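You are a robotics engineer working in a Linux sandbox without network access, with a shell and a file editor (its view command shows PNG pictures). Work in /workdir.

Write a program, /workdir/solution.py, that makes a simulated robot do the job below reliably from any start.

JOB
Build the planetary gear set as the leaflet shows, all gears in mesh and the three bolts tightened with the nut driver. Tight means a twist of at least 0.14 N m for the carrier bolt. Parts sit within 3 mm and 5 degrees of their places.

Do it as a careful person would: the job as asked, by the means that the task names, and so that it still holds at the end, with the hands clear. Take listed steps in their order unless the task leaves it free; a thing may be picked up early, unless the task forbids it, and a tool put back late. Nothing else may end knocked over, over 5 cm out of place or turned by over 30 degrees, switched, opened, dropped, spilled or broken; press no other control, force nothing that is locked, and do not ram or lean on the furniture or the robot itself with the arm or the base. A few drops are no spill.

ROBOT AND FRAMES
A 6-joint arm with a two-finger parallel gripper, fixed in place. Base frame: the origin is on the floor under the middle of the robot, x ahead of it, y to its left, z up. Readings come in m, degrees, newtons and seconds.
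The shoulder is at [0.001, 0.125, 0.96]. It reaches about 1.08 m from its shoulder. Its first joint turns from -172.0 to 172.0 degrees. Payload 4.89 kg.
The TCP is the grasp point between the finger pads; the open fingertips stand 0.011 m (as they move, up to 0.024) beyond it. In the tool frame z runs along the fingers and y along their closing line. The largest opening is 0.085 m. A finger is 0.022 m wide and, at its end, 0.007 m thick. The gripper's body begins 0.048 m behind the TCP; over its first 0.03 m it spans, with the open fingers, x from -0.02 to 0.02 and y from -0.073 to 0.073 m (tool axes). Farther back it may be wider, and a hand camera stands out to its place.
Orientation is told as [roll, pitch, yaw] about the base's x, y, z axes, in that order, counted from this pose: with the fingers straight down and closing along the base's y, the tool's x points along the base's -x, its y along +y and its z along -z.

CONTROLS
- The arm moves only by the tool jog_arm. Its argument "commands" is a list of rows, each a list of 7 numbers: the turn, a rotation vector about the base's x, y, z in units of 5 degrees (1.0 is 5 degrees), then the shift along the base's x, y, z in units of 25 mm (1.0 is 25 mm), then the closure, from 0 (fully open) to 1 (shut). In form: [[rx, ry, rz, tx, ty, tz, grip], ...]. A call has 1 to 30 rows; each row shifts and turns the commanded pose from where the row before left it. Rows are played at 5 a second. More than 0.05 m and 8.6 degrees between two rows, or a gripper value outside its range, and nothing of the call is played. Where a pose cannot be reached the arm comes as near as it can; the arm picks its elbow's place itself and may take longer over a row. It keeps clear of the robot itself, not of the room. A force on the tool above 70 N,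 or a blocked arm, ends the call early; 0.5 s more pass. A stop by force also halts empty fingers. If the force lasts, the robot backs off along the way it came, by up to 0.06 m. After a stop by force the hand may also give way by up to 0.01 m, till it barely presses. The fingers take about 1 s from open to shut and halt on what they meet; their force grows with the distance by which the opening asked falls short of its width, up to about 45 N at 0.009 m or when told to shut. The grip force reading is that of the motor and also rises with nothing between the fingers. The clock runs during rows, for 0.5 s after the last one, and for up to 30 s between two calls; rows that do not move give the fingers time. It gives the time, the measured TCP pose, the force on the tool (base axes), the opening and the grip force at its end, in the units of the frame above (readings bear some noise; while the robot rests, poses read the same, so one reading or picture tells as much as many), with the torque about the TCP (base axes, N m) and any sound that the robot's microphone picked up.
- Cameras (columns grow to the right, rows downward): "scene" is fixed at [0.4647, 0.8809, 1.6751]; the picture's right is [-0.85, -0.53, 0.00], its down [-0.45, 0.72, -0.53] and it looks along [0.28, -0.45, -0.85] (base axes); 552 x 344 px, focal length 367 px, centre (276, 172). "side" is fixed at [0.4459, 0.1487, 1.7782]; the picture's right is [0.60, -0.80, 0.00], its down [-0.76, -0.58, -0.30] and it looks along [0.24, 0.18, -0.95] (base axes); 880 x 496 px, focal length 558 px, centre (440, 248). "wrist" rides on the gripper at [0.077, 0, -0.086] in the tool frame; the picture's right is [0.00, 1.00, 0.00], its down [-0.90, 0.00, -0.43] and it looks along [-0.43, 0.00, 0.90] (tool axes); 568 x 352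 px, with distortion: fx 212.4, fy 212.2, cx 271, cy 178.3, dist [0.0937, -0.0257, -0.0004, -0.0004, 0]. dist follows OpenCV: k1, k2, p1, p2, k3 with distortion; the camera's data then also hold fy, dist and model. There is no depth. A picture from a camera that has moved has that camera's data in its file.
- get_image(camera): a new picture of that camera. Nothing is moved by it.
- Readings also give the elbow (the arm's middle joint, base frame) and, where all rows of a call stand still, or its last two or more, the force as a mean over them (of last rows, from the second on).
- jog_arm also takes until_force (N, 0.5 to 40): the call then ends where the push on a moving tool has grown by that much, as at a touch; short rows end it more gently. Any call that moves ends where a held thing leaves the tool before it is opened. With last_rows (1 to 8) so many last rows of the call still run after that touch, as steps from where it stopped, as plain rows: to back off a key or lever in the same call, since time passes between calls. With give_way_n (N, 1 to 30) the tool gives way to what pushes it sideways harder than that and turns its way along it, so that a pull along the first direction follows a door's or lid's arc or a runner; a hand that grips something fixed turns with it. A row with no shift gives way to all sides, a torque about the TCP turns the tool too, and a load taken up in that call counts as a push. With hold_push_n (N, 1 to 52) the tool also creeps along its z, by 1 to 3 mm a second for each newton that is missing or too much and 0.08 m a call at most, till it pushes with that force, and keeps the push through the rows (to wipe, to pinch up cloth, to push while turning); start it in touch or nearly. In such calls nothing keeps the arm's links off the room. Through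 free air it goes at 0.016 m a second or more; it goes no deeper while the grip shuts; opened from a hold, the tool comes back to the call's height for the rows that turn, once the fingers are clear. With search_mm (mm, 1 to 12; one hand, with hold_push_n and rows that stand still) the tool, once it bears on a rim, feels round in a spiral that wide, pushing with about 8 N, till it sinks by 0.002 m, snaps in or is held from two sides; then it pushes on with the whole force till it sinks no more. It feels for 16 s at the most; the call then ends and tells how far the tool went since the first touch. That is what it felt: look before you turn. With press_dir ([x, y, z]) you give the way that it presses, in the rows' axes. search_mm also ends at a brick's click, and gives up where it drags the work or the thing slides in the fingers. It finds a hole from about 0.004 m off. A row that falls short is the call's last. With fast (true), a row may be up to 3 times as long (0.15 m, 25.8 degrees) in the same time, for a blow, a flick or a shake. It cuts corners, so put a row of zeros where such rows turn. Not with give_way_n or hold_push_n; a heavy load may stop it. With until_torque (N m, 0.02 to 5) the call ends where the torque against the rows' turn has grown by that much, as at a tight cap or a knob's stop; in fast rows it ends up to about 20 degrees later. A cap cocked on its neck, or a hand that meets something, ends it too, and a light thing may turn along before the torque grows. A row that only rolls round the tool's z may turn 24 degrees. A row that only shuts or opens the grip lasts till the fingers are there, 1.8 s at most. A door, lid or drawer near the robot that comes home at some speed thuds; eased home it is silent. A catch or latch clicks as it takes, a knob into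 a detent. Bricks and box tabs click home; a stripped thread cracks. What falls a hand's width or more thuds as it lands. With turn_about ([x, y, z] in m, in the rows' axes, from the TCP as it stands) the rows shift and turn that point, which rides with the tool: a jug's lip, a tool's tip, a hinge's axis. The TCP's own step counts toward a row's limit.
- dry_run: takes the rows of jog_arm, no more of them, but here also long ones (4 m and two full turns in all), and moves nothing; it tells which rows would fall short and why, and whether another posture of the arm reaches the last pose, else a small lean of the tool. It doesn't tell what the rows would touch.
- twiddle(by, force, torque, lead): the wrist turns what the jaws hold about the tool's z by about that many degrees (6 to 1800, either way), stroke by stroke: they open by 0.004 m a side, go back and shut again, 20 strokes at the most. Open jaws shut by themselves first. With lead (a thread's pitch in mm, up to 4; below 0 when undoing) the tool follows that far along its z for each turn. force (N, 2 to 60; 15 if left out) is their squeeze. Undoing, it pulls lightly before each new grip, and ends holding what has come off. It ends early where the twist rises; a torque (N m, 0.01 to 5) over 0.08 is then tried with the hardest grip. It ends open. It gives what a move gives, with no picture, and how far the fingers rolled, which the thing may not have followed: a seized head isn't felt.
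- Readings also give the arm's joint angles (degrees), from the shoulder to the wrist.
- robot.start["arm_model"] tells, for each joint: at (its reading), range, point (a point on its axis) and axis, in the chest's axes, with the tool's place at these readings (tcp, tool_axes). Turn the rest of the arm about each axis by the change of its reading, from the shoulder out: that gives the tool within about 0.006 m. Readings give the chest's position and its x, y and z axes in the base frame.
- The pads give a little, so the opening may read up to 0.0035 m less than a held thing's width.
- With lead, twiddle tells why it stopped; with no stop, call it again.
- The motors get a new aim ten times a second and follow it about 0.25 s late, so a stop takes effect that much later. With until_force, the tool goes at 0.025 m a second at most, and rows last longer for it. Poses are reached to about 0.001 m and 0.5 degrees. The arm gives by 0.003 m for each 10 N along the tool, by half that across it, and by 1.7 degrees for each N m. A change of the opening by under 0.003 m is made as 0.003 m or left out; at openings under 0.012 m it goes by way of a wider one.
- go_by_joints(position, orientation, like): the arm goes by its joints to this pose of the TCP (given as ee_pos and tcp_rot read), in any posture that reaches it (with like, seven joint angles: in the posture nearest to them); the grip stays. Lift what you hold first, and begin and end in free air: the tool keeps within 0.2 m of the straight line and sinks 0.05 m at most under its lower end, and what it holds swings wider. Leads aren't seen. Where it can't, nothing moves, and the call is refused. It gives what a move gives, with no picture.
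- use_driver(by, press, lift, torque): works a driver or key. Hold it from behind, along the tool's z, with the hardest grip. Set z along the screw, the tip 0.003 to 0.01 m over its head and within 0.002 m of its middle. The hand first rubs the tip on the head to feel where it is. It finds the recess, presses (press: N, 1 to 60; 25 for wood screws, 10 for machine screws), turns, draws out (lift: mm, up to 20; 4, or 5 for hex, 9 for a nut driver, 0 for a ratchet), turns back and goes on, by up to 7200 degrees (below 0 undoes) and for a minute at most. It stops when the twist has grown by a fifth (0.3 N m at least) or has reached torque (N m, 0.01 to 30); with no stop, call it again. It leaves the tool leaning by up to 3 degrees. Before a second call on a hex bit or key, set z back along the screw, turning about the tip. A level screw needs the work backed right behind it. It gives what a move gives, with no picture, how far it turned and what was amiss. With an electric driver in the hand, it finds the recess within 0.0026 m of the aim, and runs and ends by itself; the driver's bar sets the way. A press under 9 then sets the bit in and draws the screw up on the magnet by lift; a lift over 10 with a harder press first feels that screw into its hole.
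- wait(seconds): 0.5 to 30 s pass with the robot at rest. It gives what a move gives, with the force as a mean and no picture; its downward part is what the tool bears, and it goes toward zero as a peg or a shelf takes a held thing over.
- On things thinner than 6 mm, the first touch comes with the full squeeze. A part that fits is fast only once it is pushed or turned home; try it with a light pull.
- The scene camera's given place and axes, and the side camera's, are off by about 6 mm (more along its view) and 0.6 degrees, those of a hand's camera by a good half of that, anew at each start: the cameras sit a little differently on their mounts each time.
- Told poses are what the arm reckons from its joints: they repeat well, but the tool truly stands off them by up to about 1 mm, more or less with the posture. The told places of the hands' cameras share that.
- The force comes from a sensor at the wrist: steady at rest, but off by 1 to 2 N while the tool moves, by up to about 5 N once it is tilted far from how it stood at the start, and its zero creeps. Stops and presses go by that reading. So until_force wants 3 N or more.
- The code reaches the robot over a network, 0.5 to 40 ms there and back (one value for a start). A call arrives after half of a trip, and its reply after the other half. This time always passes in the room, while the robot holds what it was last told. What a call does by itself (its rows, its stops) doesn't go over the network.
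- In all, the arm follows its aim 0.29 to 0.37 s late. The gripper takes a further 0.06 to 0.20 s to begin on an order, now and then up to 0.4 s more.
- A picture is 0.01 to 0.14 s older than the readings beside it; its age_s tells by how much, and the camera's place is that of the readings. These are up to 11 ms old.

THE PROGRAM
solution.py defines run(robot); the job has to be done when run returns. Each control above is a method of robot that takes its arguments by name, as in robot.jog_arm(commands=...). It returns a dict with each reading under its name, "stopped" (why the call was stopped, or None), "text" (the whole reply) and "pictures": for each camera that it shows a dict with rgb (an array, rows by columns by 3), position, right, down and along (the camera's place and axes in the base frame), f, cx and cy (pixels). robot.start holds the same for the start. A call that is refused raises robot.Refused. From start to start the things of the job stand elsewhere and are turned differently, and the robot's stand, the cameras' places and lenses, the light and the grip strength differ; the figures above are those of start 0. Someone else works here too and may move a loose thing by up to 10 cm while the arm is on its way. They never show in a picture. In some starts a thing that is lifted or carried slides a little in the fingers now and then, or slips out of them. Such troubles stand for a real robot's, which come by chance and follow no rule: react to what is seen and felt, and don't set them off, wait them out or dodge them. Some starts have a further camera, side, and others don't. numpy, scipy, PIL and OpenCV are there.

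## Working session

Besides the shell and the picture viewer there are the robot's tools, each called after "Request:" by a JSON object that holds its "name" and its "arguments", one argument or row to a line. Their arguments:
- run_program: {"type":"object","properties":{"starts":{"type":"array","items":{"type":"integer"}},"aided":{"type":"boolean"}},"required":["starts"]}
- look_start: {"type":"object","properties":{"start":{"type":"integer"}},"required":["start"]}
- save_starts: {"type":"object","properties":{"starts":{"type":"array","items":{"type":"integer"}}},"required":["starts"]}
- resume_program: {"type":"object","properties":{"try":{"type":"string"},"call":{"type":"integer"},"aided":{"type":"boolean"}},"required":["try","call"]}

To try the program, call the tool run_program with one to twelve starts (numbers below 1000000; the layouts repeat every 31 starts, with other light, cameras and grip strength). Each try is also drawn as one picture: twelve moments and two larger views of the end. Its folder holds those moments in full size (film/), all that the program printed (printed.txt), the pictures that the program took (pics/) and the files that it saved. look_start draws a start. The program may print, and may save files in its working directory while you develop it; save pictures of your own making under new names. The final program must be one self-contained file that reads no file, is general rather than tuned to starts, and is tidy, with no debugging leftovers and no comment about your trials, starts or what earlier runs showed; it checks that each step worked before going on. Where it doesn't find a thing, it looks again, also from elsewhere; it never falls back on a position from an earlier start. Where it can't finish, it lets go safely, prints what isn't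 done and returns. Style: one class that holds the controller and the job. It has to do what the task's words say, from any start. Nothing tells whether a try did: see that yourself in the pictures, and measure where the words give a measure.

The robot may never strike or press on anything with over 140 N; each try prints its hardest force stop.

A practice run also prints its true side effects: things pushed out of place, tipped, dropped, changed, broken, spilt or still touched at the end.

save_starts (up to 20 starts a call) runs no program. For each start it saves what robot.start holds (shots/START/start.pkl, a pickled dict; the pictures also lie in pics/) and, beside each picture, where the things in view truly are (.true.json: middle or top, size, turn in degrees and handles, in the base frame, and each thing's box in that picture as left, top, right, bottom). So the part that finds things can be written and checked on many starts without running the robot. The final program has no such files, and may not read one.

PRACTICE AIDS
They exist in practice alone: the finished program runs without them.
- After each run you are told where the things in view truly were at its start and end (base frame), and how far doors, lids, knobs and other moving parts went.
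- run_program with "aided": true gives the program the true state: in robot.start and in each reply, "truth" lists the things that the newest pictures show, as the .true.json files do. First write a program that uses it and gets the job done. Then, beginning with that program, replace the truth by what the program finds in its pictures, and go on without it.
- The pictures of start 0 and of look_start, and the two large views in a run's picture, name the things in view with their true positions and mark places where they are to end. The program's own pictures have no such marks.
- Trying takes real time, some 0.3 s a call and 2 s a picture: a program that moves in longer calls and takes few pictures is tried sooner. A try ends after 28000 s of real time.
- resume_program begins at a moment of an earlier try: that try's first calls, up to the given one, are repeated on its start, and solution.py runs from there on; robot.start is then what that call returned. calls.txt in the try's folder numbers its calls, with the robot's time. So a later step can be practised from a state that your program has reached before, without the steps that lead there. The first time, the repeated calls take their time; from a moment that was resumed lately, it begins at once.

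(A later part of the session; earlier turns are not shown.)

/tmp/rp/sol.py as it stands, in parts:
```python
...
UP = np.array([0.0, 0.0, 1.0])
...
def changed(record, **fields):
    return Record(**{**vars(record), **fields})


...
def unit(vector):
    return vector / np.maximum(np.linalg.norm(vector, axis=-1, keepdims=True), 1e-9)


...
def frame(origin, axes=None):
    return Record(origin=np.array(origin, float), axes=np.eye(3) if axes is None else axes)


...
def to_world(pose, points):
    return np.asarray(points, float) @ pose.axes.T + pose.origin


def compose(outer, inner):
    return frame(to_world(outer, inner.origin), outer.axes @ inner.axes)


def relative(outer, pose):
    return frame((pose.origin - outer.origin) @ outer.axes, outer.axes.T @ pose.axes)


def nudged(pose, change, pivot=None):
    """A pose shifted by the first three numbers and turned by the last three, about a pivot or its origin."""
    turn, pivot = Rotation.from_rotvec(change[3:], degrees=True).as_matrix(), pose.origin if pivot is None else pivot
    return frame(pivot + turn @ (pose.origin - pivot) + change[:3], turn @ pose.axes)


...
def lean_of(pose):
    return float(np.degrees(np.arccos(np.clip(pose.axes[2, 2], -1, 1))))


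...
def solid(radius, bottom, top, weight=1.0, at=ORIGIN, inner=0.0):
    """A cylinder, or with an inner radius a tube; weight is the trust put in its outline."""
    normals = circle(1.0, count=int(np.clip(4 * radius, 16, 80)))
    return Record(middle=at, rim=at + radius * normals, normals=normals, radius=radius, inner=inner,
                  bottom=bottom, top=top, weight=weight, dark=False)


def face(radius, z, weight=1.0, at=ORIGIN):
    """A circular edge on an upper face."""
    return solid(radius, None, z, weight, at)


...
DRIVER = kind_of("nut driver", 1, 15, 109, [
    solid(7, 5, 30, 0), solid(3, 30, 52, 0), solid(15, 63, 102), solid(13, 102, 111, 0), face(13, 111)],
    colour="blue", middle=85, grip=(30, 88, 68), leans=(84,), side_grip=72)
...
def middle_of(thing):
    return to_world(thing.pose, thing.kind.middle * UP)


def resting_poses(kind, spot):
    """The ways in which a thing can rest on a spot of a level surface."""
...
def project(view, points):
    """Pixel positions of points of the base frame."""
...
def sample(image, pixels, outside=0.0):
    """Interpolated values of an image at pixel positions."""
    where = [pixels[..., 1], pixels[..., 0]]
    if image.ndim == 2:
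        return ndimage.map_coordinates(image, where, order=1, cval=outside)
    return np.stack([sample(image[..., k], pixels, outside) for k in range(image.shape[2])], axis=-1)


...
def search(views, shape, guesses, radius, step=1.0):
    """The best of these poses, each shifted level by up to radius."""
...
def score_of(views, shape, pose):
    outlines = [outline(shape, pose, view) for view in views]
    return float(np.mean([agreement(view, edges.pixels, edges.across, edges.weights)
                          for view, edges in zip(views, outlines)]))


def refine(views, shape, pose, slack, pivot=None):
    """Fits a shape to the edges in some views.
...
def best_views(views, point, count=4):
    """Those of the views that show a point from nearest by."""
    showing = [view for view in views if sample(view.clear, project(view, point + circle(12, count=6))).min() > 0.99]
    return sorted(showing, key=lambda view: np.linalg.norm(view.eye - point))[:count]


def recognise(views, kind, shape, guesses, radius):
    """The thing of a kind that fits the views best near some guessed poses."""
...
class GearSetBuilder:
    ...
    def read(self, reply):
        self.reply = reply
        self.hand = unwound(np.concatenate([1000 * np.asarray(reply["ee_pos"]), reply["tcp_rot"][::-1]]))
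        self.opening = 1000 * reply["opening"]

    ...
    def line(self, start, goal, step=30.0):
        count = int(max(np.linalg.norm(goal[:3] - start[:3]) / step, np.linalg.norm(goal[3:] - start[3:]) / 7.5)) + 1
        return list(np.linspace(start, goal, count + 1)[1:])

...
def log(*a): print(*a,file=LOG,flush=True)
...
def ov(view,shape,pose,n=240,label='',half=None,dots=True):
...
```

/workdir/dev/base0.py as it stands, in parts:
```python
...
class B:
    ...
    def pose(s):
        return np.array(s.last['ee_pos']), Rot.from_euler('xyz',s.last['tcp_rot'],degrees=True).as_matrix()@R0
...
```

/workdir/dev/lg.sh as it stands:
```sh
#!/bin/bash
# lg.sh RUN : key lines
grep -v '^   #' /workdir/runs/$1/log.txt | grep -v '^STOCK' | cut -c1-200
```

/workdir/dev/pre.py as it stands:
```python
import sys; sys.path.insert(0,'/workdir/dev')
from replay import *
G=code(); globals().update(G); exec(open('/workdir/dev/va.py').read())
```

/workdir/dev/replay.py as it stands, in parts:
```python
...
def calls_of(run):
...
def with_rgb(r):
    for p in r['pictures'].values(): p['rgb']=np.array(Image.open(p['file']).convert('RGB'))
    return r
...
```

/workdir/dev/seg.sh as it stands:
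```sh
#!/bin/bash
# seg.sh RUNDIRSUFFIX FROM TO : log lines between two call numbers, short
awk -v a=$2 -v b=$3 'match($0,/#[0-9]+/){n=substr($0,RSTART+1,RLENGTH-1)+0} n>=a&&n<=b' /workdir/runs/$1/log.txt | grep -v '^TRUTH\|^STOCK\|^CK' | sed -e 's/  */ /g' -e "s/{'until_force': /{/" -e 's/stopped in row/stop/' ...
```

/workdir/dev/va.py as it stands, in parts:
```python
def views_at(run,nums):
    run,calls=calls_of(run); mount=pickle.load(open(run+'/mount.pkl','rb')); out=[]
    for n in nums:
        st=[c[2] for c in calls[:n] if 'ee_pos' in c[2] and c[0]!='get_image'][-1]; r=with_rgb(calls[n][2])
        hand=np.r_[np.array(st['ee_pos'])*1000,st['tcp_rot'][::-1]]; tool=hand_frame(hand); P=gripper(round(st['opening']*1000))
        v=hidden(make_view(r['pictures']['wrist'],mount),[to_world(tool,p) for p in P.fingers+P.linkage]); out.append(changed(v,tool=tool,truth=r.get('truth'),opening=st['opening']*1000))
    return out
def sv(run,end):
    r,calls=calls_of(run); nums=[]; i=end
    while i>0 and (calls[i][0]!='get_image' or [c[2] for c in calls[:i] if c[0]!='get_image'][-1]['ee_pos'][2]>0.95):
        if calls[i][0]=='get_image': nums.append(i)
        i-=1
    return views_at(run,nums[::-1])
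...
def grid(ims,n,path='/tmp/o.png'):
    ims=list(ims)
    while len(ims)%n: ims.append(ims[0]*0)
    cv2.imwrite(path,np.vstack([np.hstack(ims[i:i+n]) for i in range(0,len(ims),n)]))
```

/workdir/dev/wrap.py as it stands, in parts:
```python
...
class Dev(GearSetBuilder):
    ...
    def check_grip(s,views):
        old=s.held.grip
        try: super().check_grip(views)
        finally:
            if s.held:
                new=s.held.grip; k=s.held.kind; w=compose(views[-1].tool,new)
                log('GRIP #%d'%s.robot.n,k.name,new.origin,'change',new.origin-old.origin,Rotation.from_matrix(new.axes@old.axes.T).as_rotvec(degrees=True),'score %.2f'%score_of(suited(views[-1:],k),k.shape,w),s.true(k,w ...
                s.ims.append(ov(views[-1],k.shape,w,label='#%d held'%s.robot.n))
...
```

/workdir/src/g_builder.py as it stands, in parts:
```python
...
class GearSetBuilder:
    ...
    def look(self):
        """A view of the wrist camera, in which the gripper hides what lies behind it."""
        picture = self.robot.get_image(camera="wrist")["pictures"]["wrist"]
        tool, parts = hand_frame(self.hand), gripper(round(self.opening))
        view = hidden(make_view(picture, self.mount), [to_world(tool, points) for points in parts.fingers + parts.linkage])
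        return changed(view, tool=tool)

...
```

View /tmp/o.png

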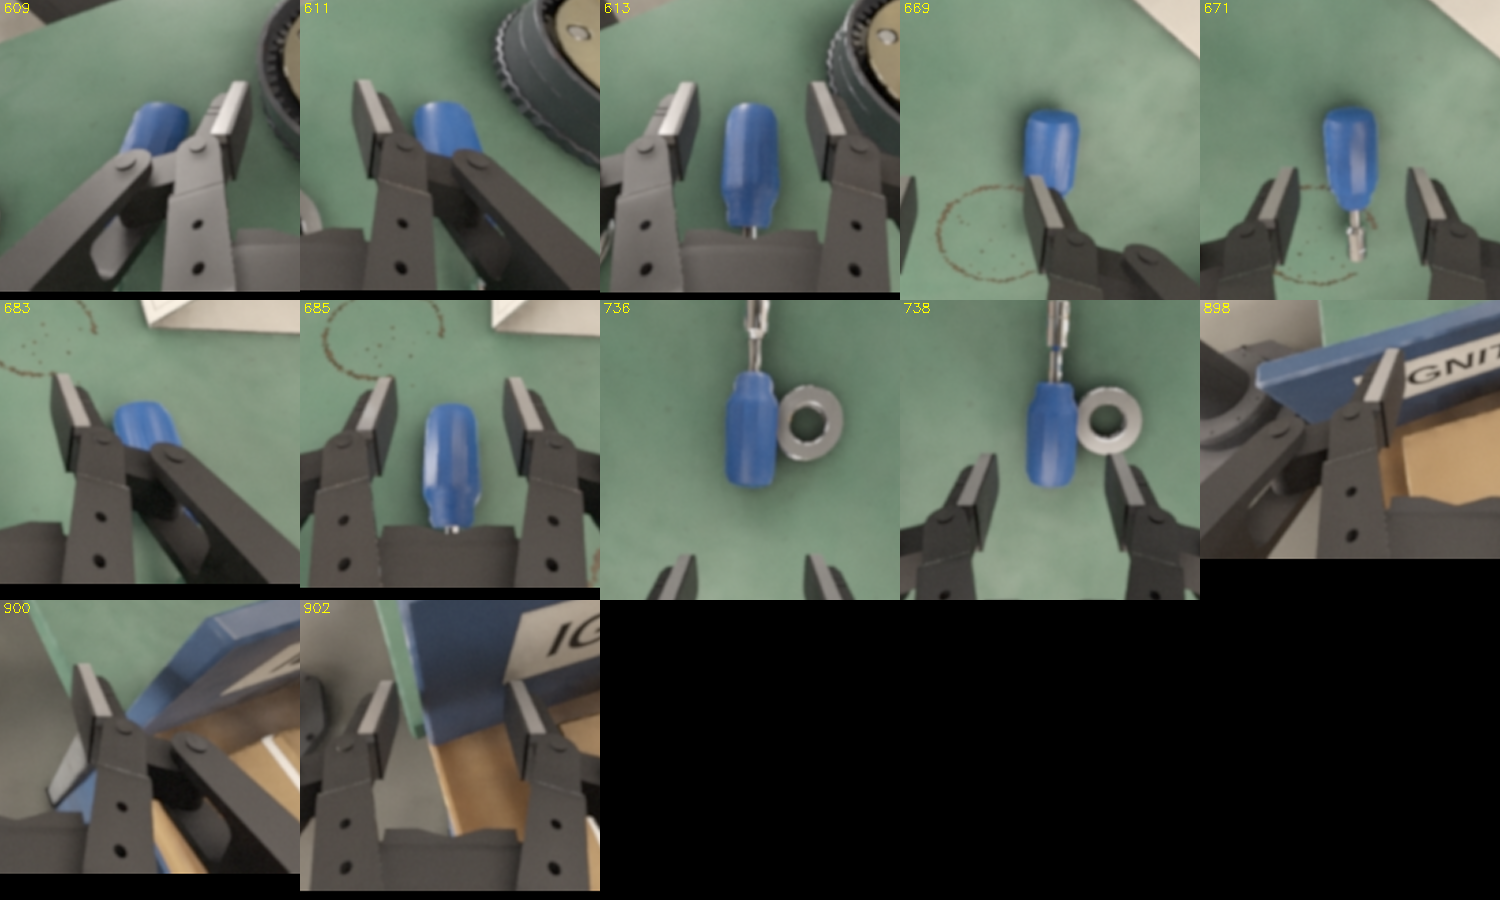

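```bash
cd /workdir; dev/seg.sh 025_start2 838 862 150; grep -a 'heard' runs/025_start2/log.txt | cut -c1-80; cat > /tmp/a.py <<'E'
exec(open('/workdir/dev/pre.py').read())
r,calls=calls_of('025_start2')
ims=[]
for n in (835,858,859,860,861,862,903,904):
    if n<len(calls) and calls[n][0]=='get_image':
        for c,p in with_rgb(calls[n][2])['pictures'].items():
            a=cv2.resize(p['rgb'][:,:,::-1],(640,400)).copy(); cv2.putText(a,str(n),(3,12),0,.45,(0,255,255),1); ims.append(a)
grid(ims,2)
E
python3 /tmp/a.py
```

```text
 #838 7 [ 768.2 -151.1 895.3] [-12.3 -38.6 0. ] F [0.0, 0.7, 0.6] M [-0.05, 0.14, -0.01] op 28.8 31.9 
 #840 6 [ 709.7 -138.3 886.1] [-12.2 -38.6 0. ] F [1.0, 0.6, 0.3] M [-0.04, 0.23, -0.01] op 28.8 32.0 
GRIP #841 nut driver [43.17 0.08 81.8 ] change [0. 0. 0.] [0. 0. 0.] score -0.12 
MEASURE #841 driver's stand 0.52 [ 725.82 -142.08 753.37] moved [-0.53 -0.27 0. ] lean 0.0 spin 54.8 
 #842 3 [ 709.1 -137.4 855.7] [-14.2 -38.5 0. ] F [0.1, 0.4, 0.8] M [0.0, 0.16, 0.01] op 28.8 32.0 
 #843 9 {8} [ 709.2 -137.7 852. ] [-14.2 -38.5 0. ] F [0.3, 0.5, 1.3] M [0.01, 0.17, 0.01] op 28.8 31.6 stop 5: FORCE 
 #844 2 [ 708.9 -137.5 855.8] [-14.2 -38.5 0. ] F [0.2, 0.5, -0.2] M [-0.03, 0.09, -0.01] op 28.8 31.9 
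 #845 2 [ 710.3 -138.2 855.7] [-14.2 -38.5 0. ] F [0.6, 0.4, -0.1] M [-0.02, 0.15, 0.0] op 28.8 32.0 
 #846 9 {8} [ 711.2 -139.1 852. ] [-14.2 -38.5 0. ] F [0.5, 1.0, 1.7] M [-0.05, 0.14, -0.04] op 28.8 31.8 stop 5: FORCE 
 #847 2 [ 710.9 -138.7 855.5] [-14.2 -38.5 0. ] F [0.3, 1.1, -0.4] M [-0.1, 0.09, -0.05] op 28.8 32.1 
 #848 2 [ 708.4 -137.3 855.2] [-14.2 -38.5 0. ] F [0.5, 0.8, 0.1] M [-0.06, 0.15, -0.03] op 28.8 31.4 
 #849 2 [ 707.4 -137.8 856.3] [-14.2 -38.5 0. ] F [0.4, 0.7, -0.3] M [-0.04, 0.1, -0.03] op 28.8 32.0 
 #850 9 {8} [ 707.9 -138. 851.3] [-14.2 -38.5 0. ] F [0.9, 0.5, 1.5] M [-0.05, 0.14, 0.0] op 28.8 32.2 stop 4: FORCE 
 #851 2 [ 707.9 -137.8 855.8] [-14.2 -38.5 0. ] F [0.6, 0.7, -0.6] M [-0.06, 0.1, -0.02] op 28.8 32.0 
 #852 2 [ 713.1 -139.4 855.9] [-14.2 -38.5 0. ] F [0.1, 0.9, 0.1] M [-0.08, 0.11, -0.04] op 28.8 31.5 
 #853 2 [ 711.9 -138.7 855.5] [-14.2 -38.5 0. ] F [0.2, 0.6, 0.1] M [-0.04, 0.11, -0.01] op 28.8 31.6 
 #854 9 {8} [ 712.1 -138.9 851. ] [-14.2 -38.5 0. ] F [0.4, 1.2, 0.7] M [-0.1, 0.09, -0.05] op 28.8 31.2 stop 5: FORCE 
 #855 2 [ 712. -138.7 855.8] [-14.2 -38.5 0. ] F [0.3, 1.1, -0.4] M [-0.1, 0.08, -0.06] op 28.8 31.9 
 #856 2 [ 706.2 -136.7 855.6] [-14.2 -38.5 0. ] F [0.6, 0.7, 0.1] M [-0.04, 0.15, -0.02] op 28.8 32.3 
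 #857 9 {8} [ 705.6 -136.4 830.7] [-14.2 -38.3 0. ] F [-1.2, 1.7, 1.7] M [-0.07, 0.24, -0.05] op 28.8 31.8 
INSERT #857 nut driver lowerings 5 left -0.1
 #858 1 [ 706.2 -137.3 830.1] [-14.2 -38.3 0. ] F [0.2, 0.9, 1.0] M [-0.06, 0.11, -0.02] op 41.8 0.0 
 #859 6 [ 705.9 -137. 890.2] [-14.2 -38.3 0. ] F [0.4, 0.9, 0.2] M [-0.08, 0.06, -0.05] op 41.8 0.0 
 #861 2 [ 705.8 -136.8 909.5] [-14.2 -38.3 0. ] F [0.3, 0.8, 0.5] M [-0.07, 0.09, -0.05] op 41.8 0.0 
 #862 1 [ 705.9 -136.7 909.5] [-14.2 -38.3 0. ] F [0.4, 0.8, 0.6] M [-0.06, 0.1, -0.04] op 85.3 0.0 
ODD #575 {'heard': 'thud'}
ODD #698 {'heard': 'thud'}Traceback (most recent call last):
  File "/tmp/a.py", line 6, in <module>
    for c,p in with_rgb(calls[n][2])['pictures'].items():
               ~~~~~~~~^^^^^^^^^^^^^
  File "/workdir/dev/replay.py", line 18, in with_rgb
    for p in r['pictures'].values(): p['rgb']=np.array(Image.open(p['file']).convert('RGB'))
                                                       ~~~~~~~~~~^^^^^^^^^^^
    fp = builtins.open(filename, "rb")
FileNotFoundError: [Errno 2] No such file or directory: '/workdir/runs/025_start2/pics/803_scene.png'
```

View /tmp/o.png

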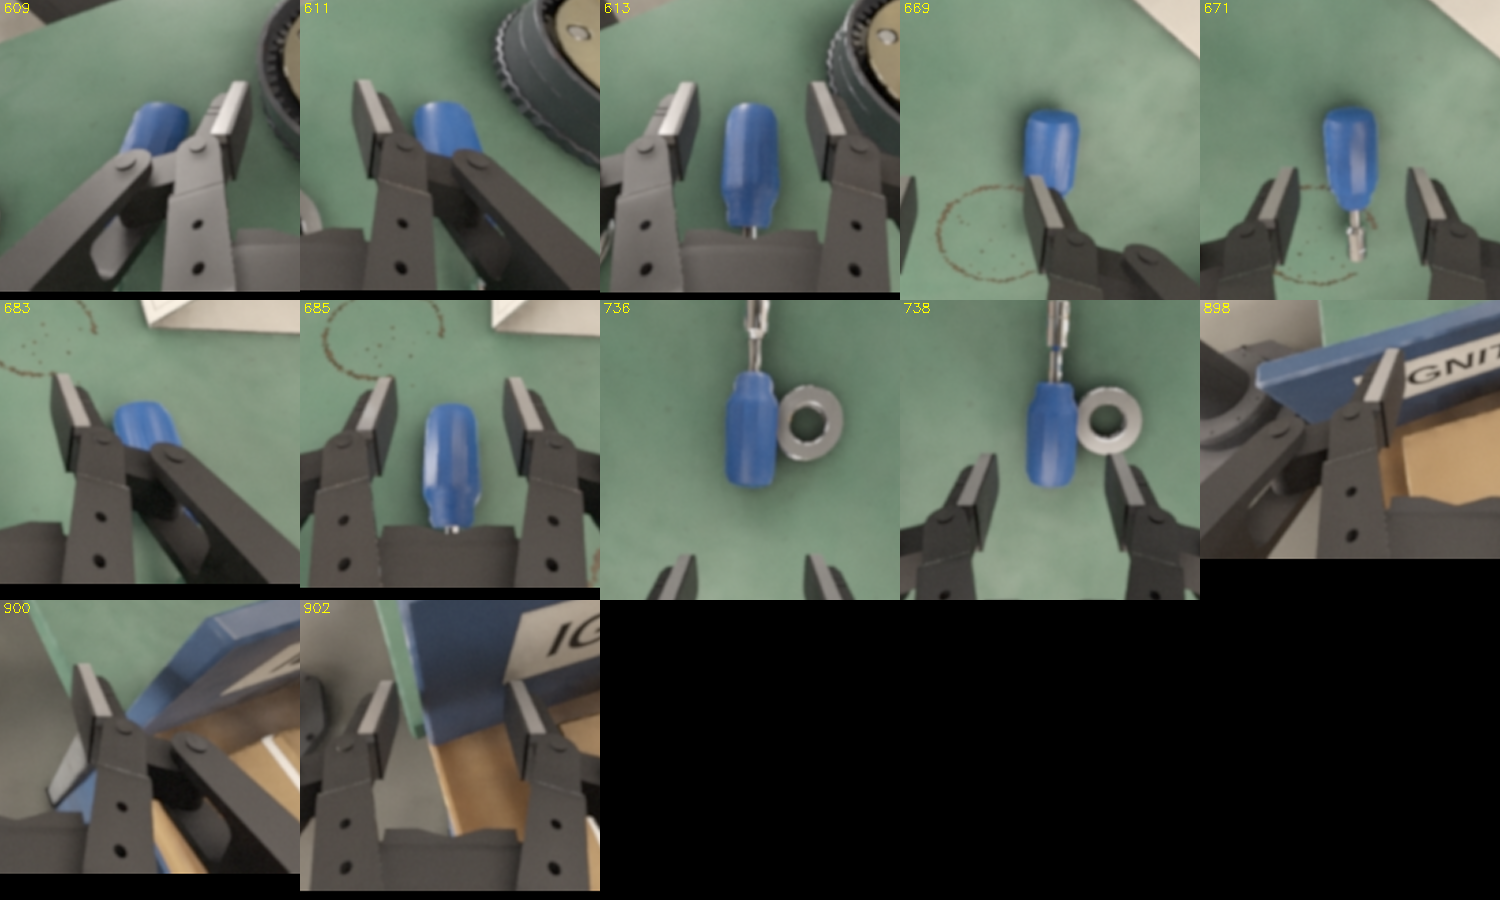

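```bash
cd /workdir; cat > /tmp/a.py <<'E'
exec(open('/workdir/dev/pre.py').read())
r,calls=calls_of('025_start2')
ims=[np.clip(v.image[:,:,::-1],0,255).astype(np.uint8) for v in views_at('025_start2',[860])+best_views(sv('025_start2',894),np.array([727,-142,800.]),3)]
grid(ims,2)
E
python3 /tmp/a.py
```

```text
(no output)
```

View /tmp/o.png

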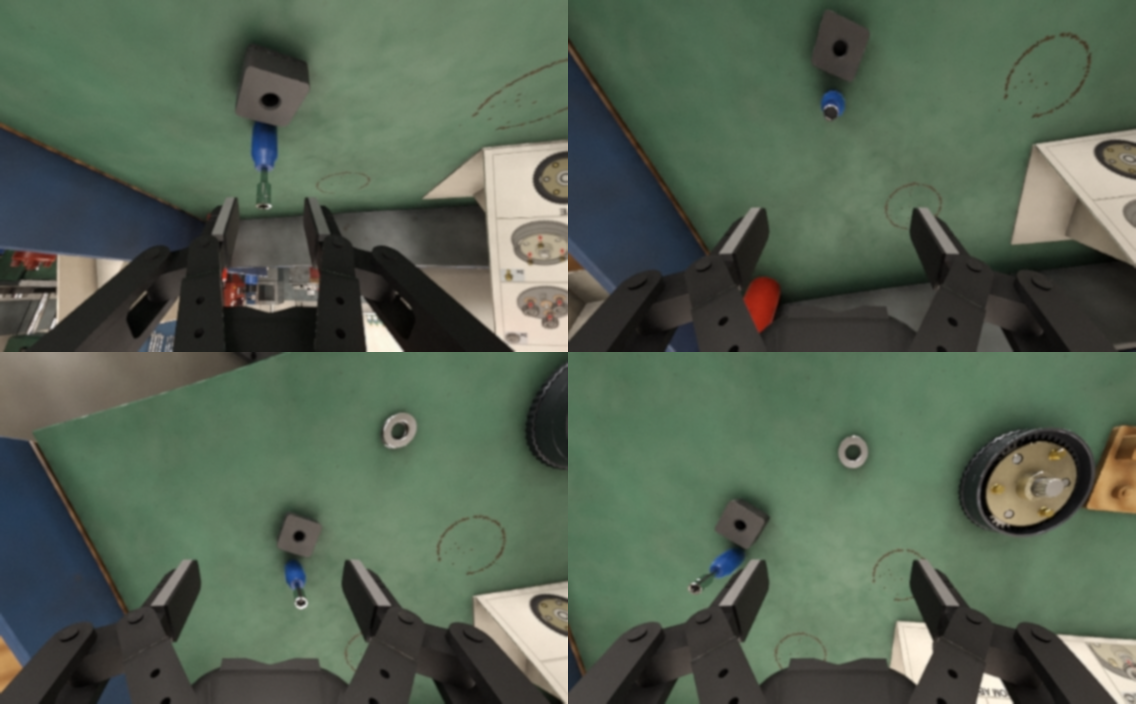

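```bash
cd /workdir; cat > /tmp/a.py <<'E'
exec(open('/workdir/dev/pre.py').read())
import glob,os
for r in sorted(glob.glob('/workdir/runs/0[12]*_start*')):
    if not os.path.exists(r+'/log.txt'): continue
    L=open(r+'/log.txt',errors='ignore').read().split('\n')
    for i,l in enumerate(L):
        if l.startswith('TROUBLE') and 'slipped' in l and 'ring' not in l.split("'")[1].replace('bearing',''):
            p=[x for x in L[:i] if x.startswith('PICK')]
            calls=[x for x in L[:i] if x.startswith('   #')]
            st=[x for x in L[i:] if x.startswith('STOCK')]
            name=l.split("'the ")[1].split(' slipped')[0]
            print(os.path.basename(r),name,p[-1].split()[1] if p else '',l.split()[1],l.split(' in ')[-1].split(', ')[-5:-2],'|',[s for s in st[0].split('; ') if s.startswith(name)] if st else '')
E
python3 /tmp/a.py | cut -c1-260
```

```text
023_start14 sun gear #264 #270 ["'put_down'", "'set_down'", "'travel'"] | ['sun gear 0.51 [517 804 769] L0']
023_start19 planet gear #246 #267 ["'recover'", "'survey'", "'travel'"] | ['planet gear 0.79 [629 -97 749] L0']
023_start19 sun gear #311 #317 ["'views_over'", "'look_from'", "'travel'"] | ['sun gear 0.79 [859 369 768] L0']
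023_start2 planet gear #222 #227 ["'pick'", "'rise'", "'move'"] | ['planet gear 0.90 [867 220 749] L0']
023_start21 nut driver #524 #954 ["'recover'", "'survey'", "'travel'"] | 
023_start28 planet gear #246 #252 ["'views_over'", "'look_from'", "'travel'"] | ['planet gear 0.80 [512 391 749] L0', 'planet gear 0.76 [604 115 748] L0']
025_start11 bolt #428 #633 ["'recover'", "'survey'", "'travel'"] | ['bolt 0.41 [749  83 753] L180', 'bolt 0.30 [922 443 747] L78', 'bolt 0.25 [690 636 751] L91']
025_start11 bolt #688 #694 ["'views_over'", "'look_from'", "'travel'"] | ['bolt 0.34 [736 114 746] L86', 'bolt 0.31 [921 443 748] L76']
025_start2 nut driver #446 #572 ["'views_over'", "'look_from'", "'travel'"] | ['nut driver 0.54 [646 120 754] L86']
025_start3 bolt #528 #539 ["'stand_in_rack'", "'insert'", "'insert'"] | ['bolt 0.27 [541 446 755] L84']
025_start7 bolt #453 #459 ["'views_over'", "'look_from'", "'travel'"] | ['bolt 0.43 [652 535 746] L76', 'bolt 0.27 [589 688 755] L80', 'bolt 0.23 [532 557 754] L86']
```

```bash
cd /workdir; dev/lg.sh 025_start11 | awk '/#80[0-9]/,0' | grep -a 'STROKE\|TROUBLE\|PICK\|carrier\|SITS' | sed 's/  */ /g' | cut -c1-110 | head -70
```

```text
MEASURE #802 carrier 0.57 [629.69 336.84 757.68] moved [0.48 0.02 0. ] lean 0.0 spin 89.1 TRUE d=[-0.31 0.84 0
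SITS #807 bolt True 0.51 gap 1.0 
PICK #812 nut driver fit cost 0.1 [881.87 71.85 831.41 -0. 0. 0. ] 42
MEASURE #821 carrier 0.54 [629.49 337.35 757.68] moved [0.14 0.49 0. ] lean 0.0 spin 90.1 TRUE d=[0.49 1.35 0.
STROKE #824 False level 11.2 [593.1 358.31 864. ] real 1680s
STROKE #828 False level 14.1 [593.1 358.31 862. ] real 1727s
STROKE #832 False level 14.6 [594.4 358.31 860. ] real 1778s
STROKE #836 False level 7.5 [593.75 359.43 860. ] real 1825s
STROKE #840 False level 15.1 [593.75 359.43 858. ] real 1890s
STROKE #844 False level 11.3 [592.45 359.43 861. ] real 1936s
STROKE #861 False level 10.9 [591.8 358.31 860.5 ] real 2044s
STROKE #870 True level 4.2 [592.45 357.18 860.5 ] real 2111s
MEASURE #875 carrier 0.50 [629.57 336.92 757.68] moved [ 0.08 -0.43 0. ] lean 0.0 spin 90.2 TRUE d=[ 0.57 -0.0
STROKE #878 False level 17.0 [629.75 294.92 858.5 ] real 2187s
STROKE #882 False level 12.0 [629.75 294.92 857. ] real 2254s
STROKE #886 False level 13.3 [629.75 294.92 855.5 ] real 2320s
STROKE #890 False level 12.8 [631.05 294.92 856. ] real 2385s
STROKE #894 False level 12.9 [630.4 296.05 855.5 ] real 2450s
STROKE #898 False level 13.2 [629.1 296.05 855. ] real 2520s
STROKE #902 False level 14.5 [628.45 294.92 854. ] real 2605s
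STROKE #906 False level 12.9 [629.1 293.79 855.5 ] real 2677s
STROKE #910 False level 14.0 [630.4 293.79 854.5 ] real 2743s
STROKE #914 False level 12.8 [629.75 294.92 855.5 ] real 2808s
STROKE #918 False level 13.1 [632.35 294.92 855. ] real 2873s
STROKE #922 False level 12.7 [631.59 296.76 855. ] real 2947s
STROKE #926 False level 13.0 [629.75 297.52 854.5 ] real 3019s
STROKE #930 False level 11.9 [627.91 296.76 855.5 ] real 3084s
STROKE #934 False level 12.4 [627.15 294.92 855. ] real 3156s
STROKE #938 False level 13.7 [627.91 293.08 854. ] real 3226s
STROKE #942 False level 13.0 [629.75 292.32 854.5 ] real 3300s
STROKE #946 False level 14.3 [631.59 293.08 853. ] real 3365s
STROKE #950 False level 13.1 [629.75 294.92 854. ] real 3433s
STROKE #954 False level 12.9 [631.05 294.92 854. ] real 3520s
STROKE #958 False level 13.5 [630.4 296.05 853. ] real 3587s
STROKE #962 False level 13.4 [629.1 296.05 853. ] real 3655s
STROKE #966 False level 13.9 [628.45 294.92 852.5 ] real 3723s
STROKE #970 False level 12.9 [629.1 293.79 853.5 ] real 3794s
STROKE #974 False level 14.4 [630.4 293.79 852. ] real 3860s
STROKE #978 False level 13.6 [629.75 294.92 853. ] real 3930s
TROUBLE #979 RuntimeError("a bolt doesn't come tight") in ['tighten']
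TRUTH [('t carrier', [630, 337, 757], 0), ('st washer', [665, 315, 751], 0), ('st washer', [594, 316, 751], 0)
PICK #1031 nut driver fit cost 0.1 [881.48 71.49 831.41 0. 0. 0. ] 42
MEASURE #1040 carrier 0.49 [630.5 336.95 757.68] moved [ 0.21 -0.02 -0.2 ] lean 0.0 spin 90.5 TRUE d=[ 0.5 -0.
STROKE #1043 False level 10.5 [630.85 294.95 863.3 ] real 4050s
STROKE #1047 False level 10.7 [630.85 294.95 862.3 ] real 4087s
STROKE #1051 False level 10.8 [632.15 294.95 862.8 ] real 4132s
STROKE #1055 False level 11.6 [631.5 296.08 861.3 ] real 4174s
STROKE #1059 False level 10.2 [630.2 296.08 861.8 ] real 4215s
STROKE #1063 False level 10.1 [630.2 296.08 861.3 ] real 4254s
STROKE #1073 True level 1.1 [629.55 294.95 861.8 ] real 4314s
MEASURE #1078 carrier 0.50 [630.36 336.97 757.68] moved [-0.13 0.02 0. ] lean 0.0 spin 90.6 TRUE d=[ 0.36 -0.0
STROKE #1081 False level 4.1 [666.51 358.35 863.3 ] real 4360s
STROKE #1085 False level 10.4 [666.51 358.35 862.8 ] real 4404s
STROKE #1089 False level 8.8 [666.51 358.35 863.3 ] real 4448s
STROKE #1093 False level 3.4 [666.51 358.35 861.3 ] real 4489s
STROKE #1097 False level 7.8 [666.51 358.35 862.8 ] real 4533s
STROKE #1101 False level 0.8 [666.51 358.35 862.3 ] real 4572s
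STROKE #1110 True level -0.4 [666.51 358.35 862.8 ] real 4643s
PICK #1125 thrust bearing fit cost 0.0 [ 738.68 -121.37 764.1 -12. 0. 0. ] 54
MEASURE #1134 carrier 0.50 [630.38 337.44 757.68] moved [0.02 0.47 0. ] lean 0.0 spin 89.9 TRUE d=[-0.62 0.44 
SITS #1139 thrust bearing True 0.75 gap 0.5 
```

```bash
cd /workdir; dev/seg.sh 025_start3 178 183 170; grep -a -A1 'TROUBLE #183' runs/025_start3/log.txt | tail -1 | grep -o "('anet gear[^)]*)"; dev/seg.sh 025_start11 202 208 170;  grep -a -A1 'TROUBLE #208' runs/025_start11/log.txt | tail -1 | grep -o "('anet gear[^)]*)"
```

```text
 #178 6 [ 517.5 -142.1 810.9] [-11.8 -0.1 -0.1] F [0.2, 0.4, -0.3] M [-0.06, 0.01, 0.01] op 53.6 0.0 
MEASURE #179 planet gear 0.78 [ 517.59 -141.47 748.8 ] moved [0.5 0.49 0.05] lean 0.0 spin -4.1 TRUE d=[ 0.59 0.53 -0.2 ] tilt 0 dyaw -0.1
PICK #179 planet gear fit cost 0.0 [ 517.59 -141.47 765.79 -16.07 0. 0. ] 53.5
 #180 1 [ 517.5 -142. 810.9] [-11.8 0. -0.1] F [0.3, 0.0, 0.0] M [0.0, 0.02, 0.0] op 53.6 0.1 
 #181 2 [ 517.6 -140.8 810.9] [-16. -0.1 -0.1] F [-0.2, -0.3, -0.3] M [0.03, -0.05, -0.01] op 53.6 0.0 
 #182 15 {5.0} [ 518. -141.4 772.6] [-15.9 -0.1 0. ] F [-0.3, -0.2, 0.6] M [0.03, -0.02, 0.01] op 53.6 0.3 stop 15: FORCE 
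 #183 4 [ 517.8 -141.4 812.6] [-15.9 -0.1 -0.1] F [-0.4, 0.2, -0.2] M [-0.04, -0.07, -0.01] op 53.6 0.1 
TROUBLE #183 RuntimeError('the fingers met something beside the planet gear') in ['fit', 'bring_to_seat', 'take', 'pick', 'pick']
('anet gear', [593, -68, 749], 0)
('anet gear', [496, 294, 749], 0)
('anet gear', [517, -85, 749], 0)
MEASURE #202 planet gear 0.75 [502.98 34.25 749.18] moved [-0.1 -0.09 0.91] lean 0.0 spin -10.1 TRUE d=[-0.02 0.25 0.18] tilt 0 dyaw -0.1
PICK #202 planet gear fit cost 0.1 [502.98 34.25 766.17 1.9 0. 0. ] 53.5
 #203 1 [503.8 34.1 810. ] [-0.2 0.2 0.1] F [0.3, -0.3, 0.5] M [0.07, 0.03, 0.0] op 53.6 0.1 
 #204 2 [502.3 34.7 810.4] [1.9 0.2 0. ] F [0.4, -0.2, 0.6] M [0.05, 0.06, 0.01] op 53.6 0.0 
 #205 15 {5.0} [502.6 34.4 766.5] [1.9 0.2 0.1] F [0.1, -0.4, 0.6] M [0.08, 0.01, 0.0] op 53.6 0.0 
 #206 1 [502.6 34.4 766.6] [1.9 0. 0.1] F [0.3, 0.0, 0.3] M [0.03, 0.03, 0.01] op 0.0 28.2 
 #207 1 [502.6 34.4 766.6] [1.9 0. 0.1] F [0.4, -0.3, 0.3] M [0.06, 0.03, 0.01] op 53.3 0.1 
 #208 4 [502.5 34.3 806.8] [1.9 0. 0.1] F [0.5, -0.4, -0.1] M [0.08, 0.06, 0.01] op 53.6 0.1 
TROUBLE #208 RuntimeError('the fingers missed the planet gear') in ['fit', 'bring_to_seat', 'take', 'pick', 'pick']
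('anet gear', [595, -7, 749], 0)
('anet gear', [815, 255, 749], 0)
('anet gear', [533, -42, 749], 0)
```

```bash
cd /workdir; cat > /tmp/a.py <<'E'
exec(open('/workdir/dev/pre.py').read())
vs=views_at('025_start2',[736,738])+best_views(sv('025_start2',733),np.array([654,-3,755.]),3)
shape=[solid(7, 5, 30), solid(3, 30, 52), solid(11,52,58), solid(15, 63, 102), solid(13, 102, 111)]
t=recognise(vs,DRIVER,shape,resting_poses(DRIVER,np.array([654,-3,740.])),11); print(t.score,lean_of(t.pose),t.pose.origin,middle_of(t))
ims=[]
for v in vs:
    side=unit(np.cross(t.pose.axes[:,2],v.eye-middle_of(t)))
    z=np.arange(-5,120,0.1); w=np.arange(-20,20,0.1)
    P=t.pose.origin+z[None,:,None]*t.pose.axes[:,2]+w[:,None,None]*side
    a=np.clip(sample(v.image,project(v,P)),0,255).astype(np.uint8)[:,:,::-1].copy()
    for k in range(0,120,10): cv2.line(a,(50+k*10,0),(50+k*10,25),(0,255,255),1); cv2.putText(a,str(k),(52+k*10,36),0,.4,(0,255,255),1)
    for p in shape:
        for sg in(1,-1): cv2.line(a,(int(50+p.bottom*10),int(200+sg*p.radius*10)),(int(50+p.top*10),int(200+sg*p.radius*10)),(255,0,255),1)
    ims.append(a)
grid(ims[:4],1)
E
python3 /tmp/a.py
```

```text
0.4125299669197636 83.54201385919541 [565.71 -29.91 745.8 ] [646.61  -5.64 755.36]
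```

View /tmp/o.png

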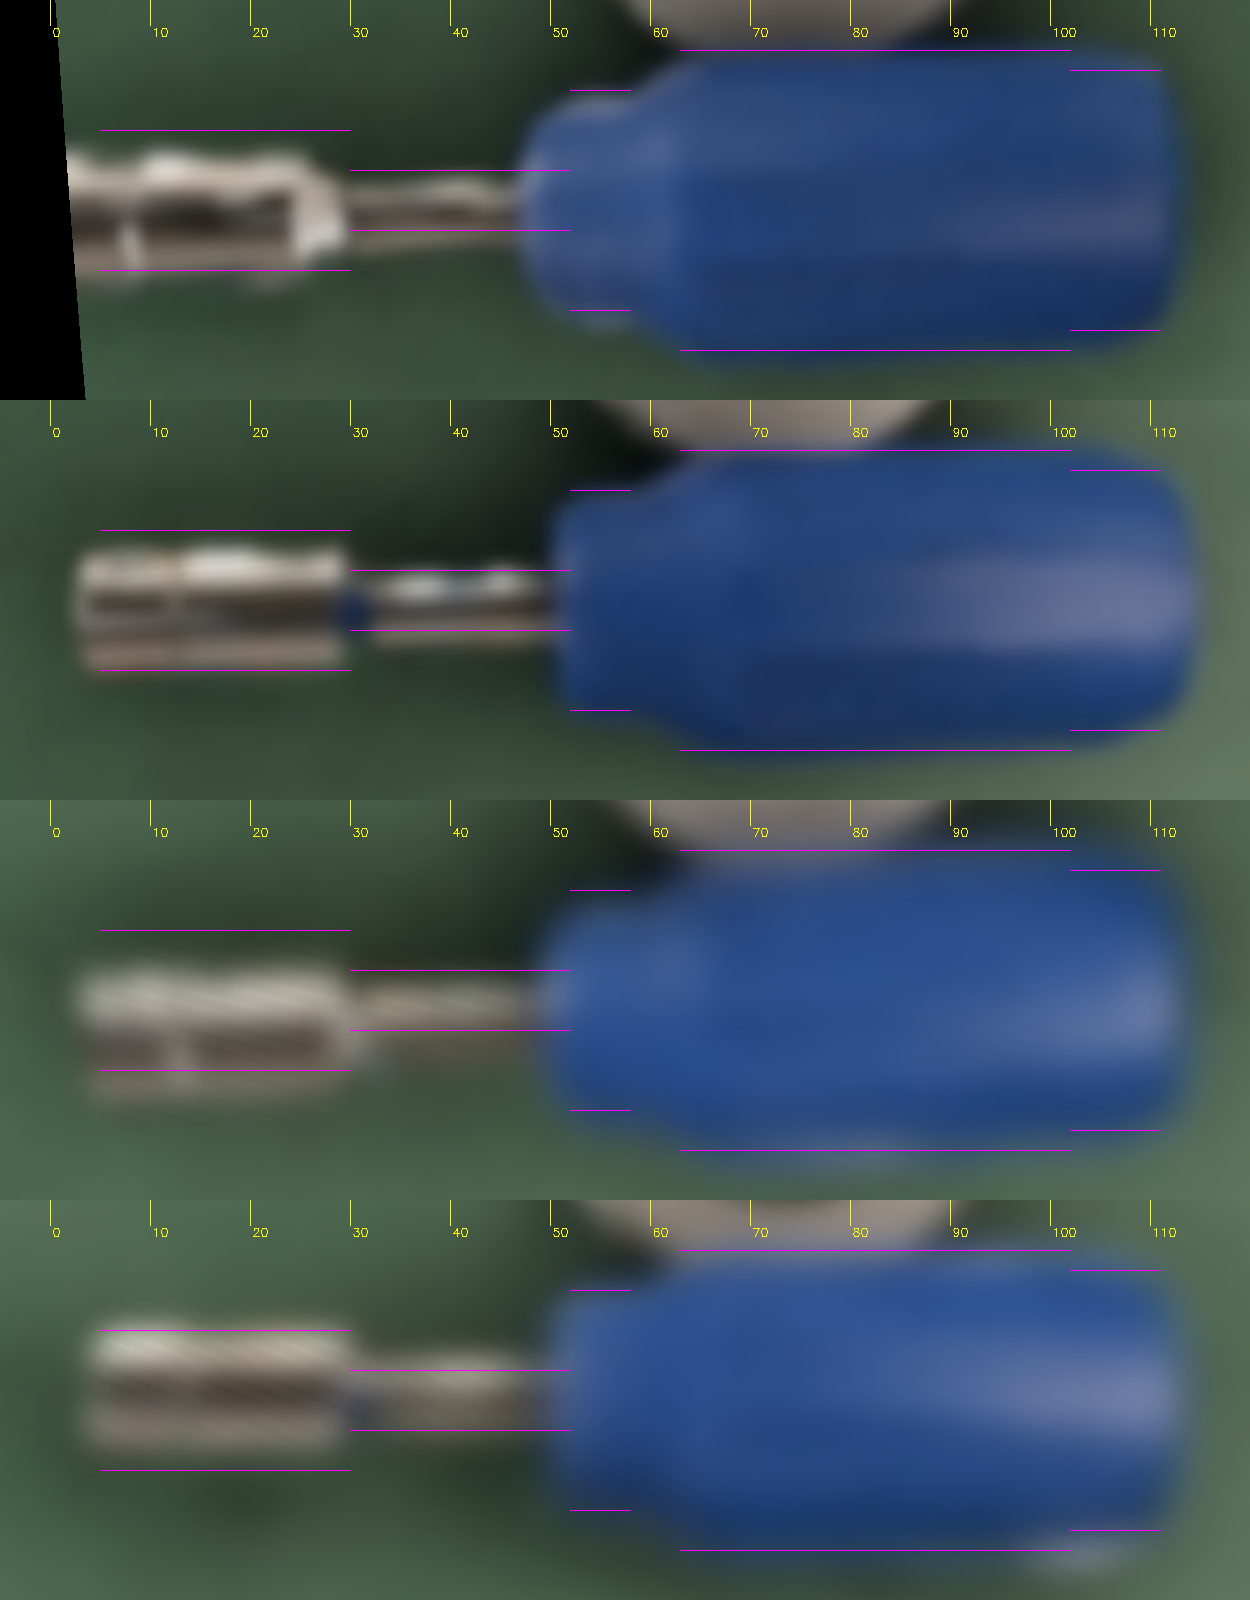

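```bash
cd /workdir; cat > /tmp/a.py <<'E'
exec(open('/workdir/dev/pre.py').read())
shape=[solid(6, 5, 30), solid(3.7, 30, 52), solid(11.3,52,59), solid(15, 66, 104,0.5), solid(13, 104, 111,0),face(13,111)]
ims=[]
for run,sel in (('025_start11',slice(0,None,3)),('025_start9',slice(0,None,3)),('025_start7',slice(0,None,4)),('025_start13',slice(0,None,4))):
  L=open('/workdir/runs/%s/log.txt'%run).read().split('\n')
  for l in [l for l in L if l.startswith('GRIP') and 'driver' in l][sel]:
    n=int(l.split()[1][1:]); o=np.array(l.split('[')[1].split(']')[0].split(),float)
    v=views_at(run,[n])[0]; tool=v.tool
    grip=frame([0,0,91],np.diag([-1.,1,-1]))
    local=[changed(v, eye=relative(tool, frame(v.eye)).origin, axes=v.axes @ tool.axes)]
    pivot=np.array([0,0,10.])
    guesses=[nudged(grip,np.array([0,0,s,0,t,0]),pivot) for t in np.arange(-8,8.1,1) for s in np.arange(-14,14,1.)]
    g=search(local,shape,guesses,0)
    g2=refine(local,shape,g,(0.5,0.3,1,0.5,1,0),pivot)
    print(run,n,'old %.1f'%o[2],'new',g2.origin,'tip',to_world(g2,5*UP),'tilt %.1f'%np.degrees(g2.axes[0,2]),'score %.2f'%score_of(local,shape,g2))
    ims.append(ov(v,shape,compose(tool,g2),n=230,label='%s %d'%(run[9:],n),half=75))
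grid(ims[:30],6)
E
python3 /tmp/a.py
```

```text
025_start11 821 old 91.8 new [-0.18 -0.47 92.96] tip [-0.18 -0.46 87.96] tilt 0.1 score 0.55
025_start11 833 old 87.8 new [ 8.26 -0.   83.05] tip [ 7.74 -0.   78.08] tilt -6.0 score 0.43
025_start11 845 old 88.3 new [ 9.58 -0.44 81.24] tip [ 8.99 -0.42 76.27] tilt -6.8 score 0.42
025_start11 879 old 84.8 new [ 6.08 -0.15 84.29] tip [ 5.69 -0.14 79.3 ] tilt -4.5 score 0.44
025_start11 891 old 83.3 new [ 5.55 -0.19 84.19] tip [ 5.19 -0.17 79.21] tilt -4.1 score 0.39
025_start11 903 old 83.3 new [ 9.26 -0.16 79.89] tip [ 8.7  -0.15 74.92] tilt -6.4 score 0.46
025_start11 915 old 82.8 new [ 6.43  0.1  81.84] tip [ 6.04  0.09 76.86] tilt -4.4 score 0.42
025_start11 927 old 83.3 new [ 6.15 -0.58 78.68] tip [ 5.78 -0.55 73.69] tilt -4.3 score 0.44
025_start11 939 old 82.3 new [10.42  0.02 79.36] tip [ 9.78  0.02 74.4 ] tilt -7.3 score 0.41
025_start11 951 old 81.8 new [ 5.65  0.19 82.87] tip [ 5.3   0.17 77.88] tilt -4.0 score 0.37
025_start11 963 old 80.3 new [ 6.17 -0.42 80.53] tip [ 5.79 -0.39 75.54] tilt -4.4 score 0.37
025_start11 975 old 80.8 new [ 8.02  0.1  79.31] tip [ 7.52  0.09 74.34] tilt -5.7 score 0.38
025_start11 1040 old 91.1 new [ 0.18 -0.92 92.19] tip [ 0.17 -0.87 87.19] tilt -0.1 score 0.53
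025_start11 1052 old 89.1 new [11.15 -0.46 82.78] tip [10.45 -0.44 77.83] tilt -8.0 score 0.37
025_start11 1064 old 89.6 new [12.4  -0.28 79.38] tip [11.65 -0.27 74.44] tilt -8.7 score 0.30
025_start11 1086 old 91.1 new [ 3.28  0.47 92.99] tip [ 3.07  0.45 87.99] tilt -2.3 score 0.26
025_start11 1098 old 90.1 new [ 6.64  0.17 84.46] tip [ 6.22  0.16 79.47] tilt -4.8 score 0.25
025_start9 461 old 93.0 new [-11.68  -0.41  96.48] tip [-10.95  -0.39  91.54] tilt 8.3 score 0.42
025_start9 473 old 93.0 new [ 0.96  0.56 93.86] tip [ 0.9   0.54 88.86] tilt -0.7 score 0.41
025_start9 485 old 93.0 new [ 2.91  0.36 90.52] tip [ 2.72  0.34 85.52] tilt -2.2 score 0.37
025_start9 507 old 93.0 new [ 4.57  0.13 96.49] tip [ 4.28  0.12 91.5 ] tilt -3.3 score 0.37
025_start9 519 old 92.5 new [ 4.22 -0.   91.17] tip [ 3.97  0.   86.18] tilt -3.0 score 0.34
025_start9 540 old 91.5 new [-12.07   0.1   96.14] tip [-11.33   0.1   91.2 ] tilt 8.5 score 0.41
025_start9 552 old 91.5 new [-11.14  -0.55  95.95] tip [-10.43  -0.52  91.  ] tilt 8.1 score 0.22
025_start9 564 old 91.0 new [ 4.64 -0.17 87.52] tip [ 4.35 -0.16 82.53] tilt -3.4 score 0.20
025_start7 559 old 91.8 new [-12.98  -0.07  97.81] tip [-12.19  -0.07  92.87] tilt 9.0 score 0.44
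025_start7 575 old 93.8 new [ 1.85  0.47 95.37] tip [ 1.73  0.45 90.37] tilt -1.4 score 0.46
025_start7 603 old 93.3 new [ 4.9   0.07 96.65] tip [ 4.6   0.08 91.66] tilt -3.5 score 0.41
025_start7 619 old 97.8 new [ 4.04 -0.24 99.98] tip [ 3.79 -0.23 94.99] tilt -2.9 score 0.37
025_start7 687 old 91.5 new [ 2.88 -0.01 87.69] tip [ 2.69 -0.01 82.7 ] tilt -2.1 score 0.63
025_start7 713 old 94.0 new [10.67  0.13 88.76] tip [10.03  0.12 83.8 ] tilt -7.4 score 0.34
025_start7 742 old 92.5 new [ 4.96  0.57 86.43] tip [ 4.64  0.53 81.44] tilt -3.6 score 0.43
025_start13 537 old 95.6 new [-11.66  -0.18  98.72] tip [-10.94  -0.17  93.78] tilt 8.3 score 0.43
025_start13 553 old 94.6 new [ 1.77 -0.09 95.84] tip [ 1.65 -0.09 90.84] tilt -1.3 score 0.43
025_start13 582 old 94.1 new [ 8.85 -0.69 87.34] tip [ 8.31 -0.65 82.37] tilt -6.2 score 0.47
025_start13 598 old 92.6 new [ 4.9  -0.81 88.76] tip [ 4.6  -0.77 83.77] tilt -3.4 score 0.45
025_start13 637 old 93.6 new [-3.7   0.19 92.63] tip [-3.49  0.19 87.64] tilt 2.4 score 0.50
025_start13 653 old 92.1 new [ 9.42 -0.28 86.26] tip [ 8.83 -0.27 81.29] tilt -6.7 score 0.28
```

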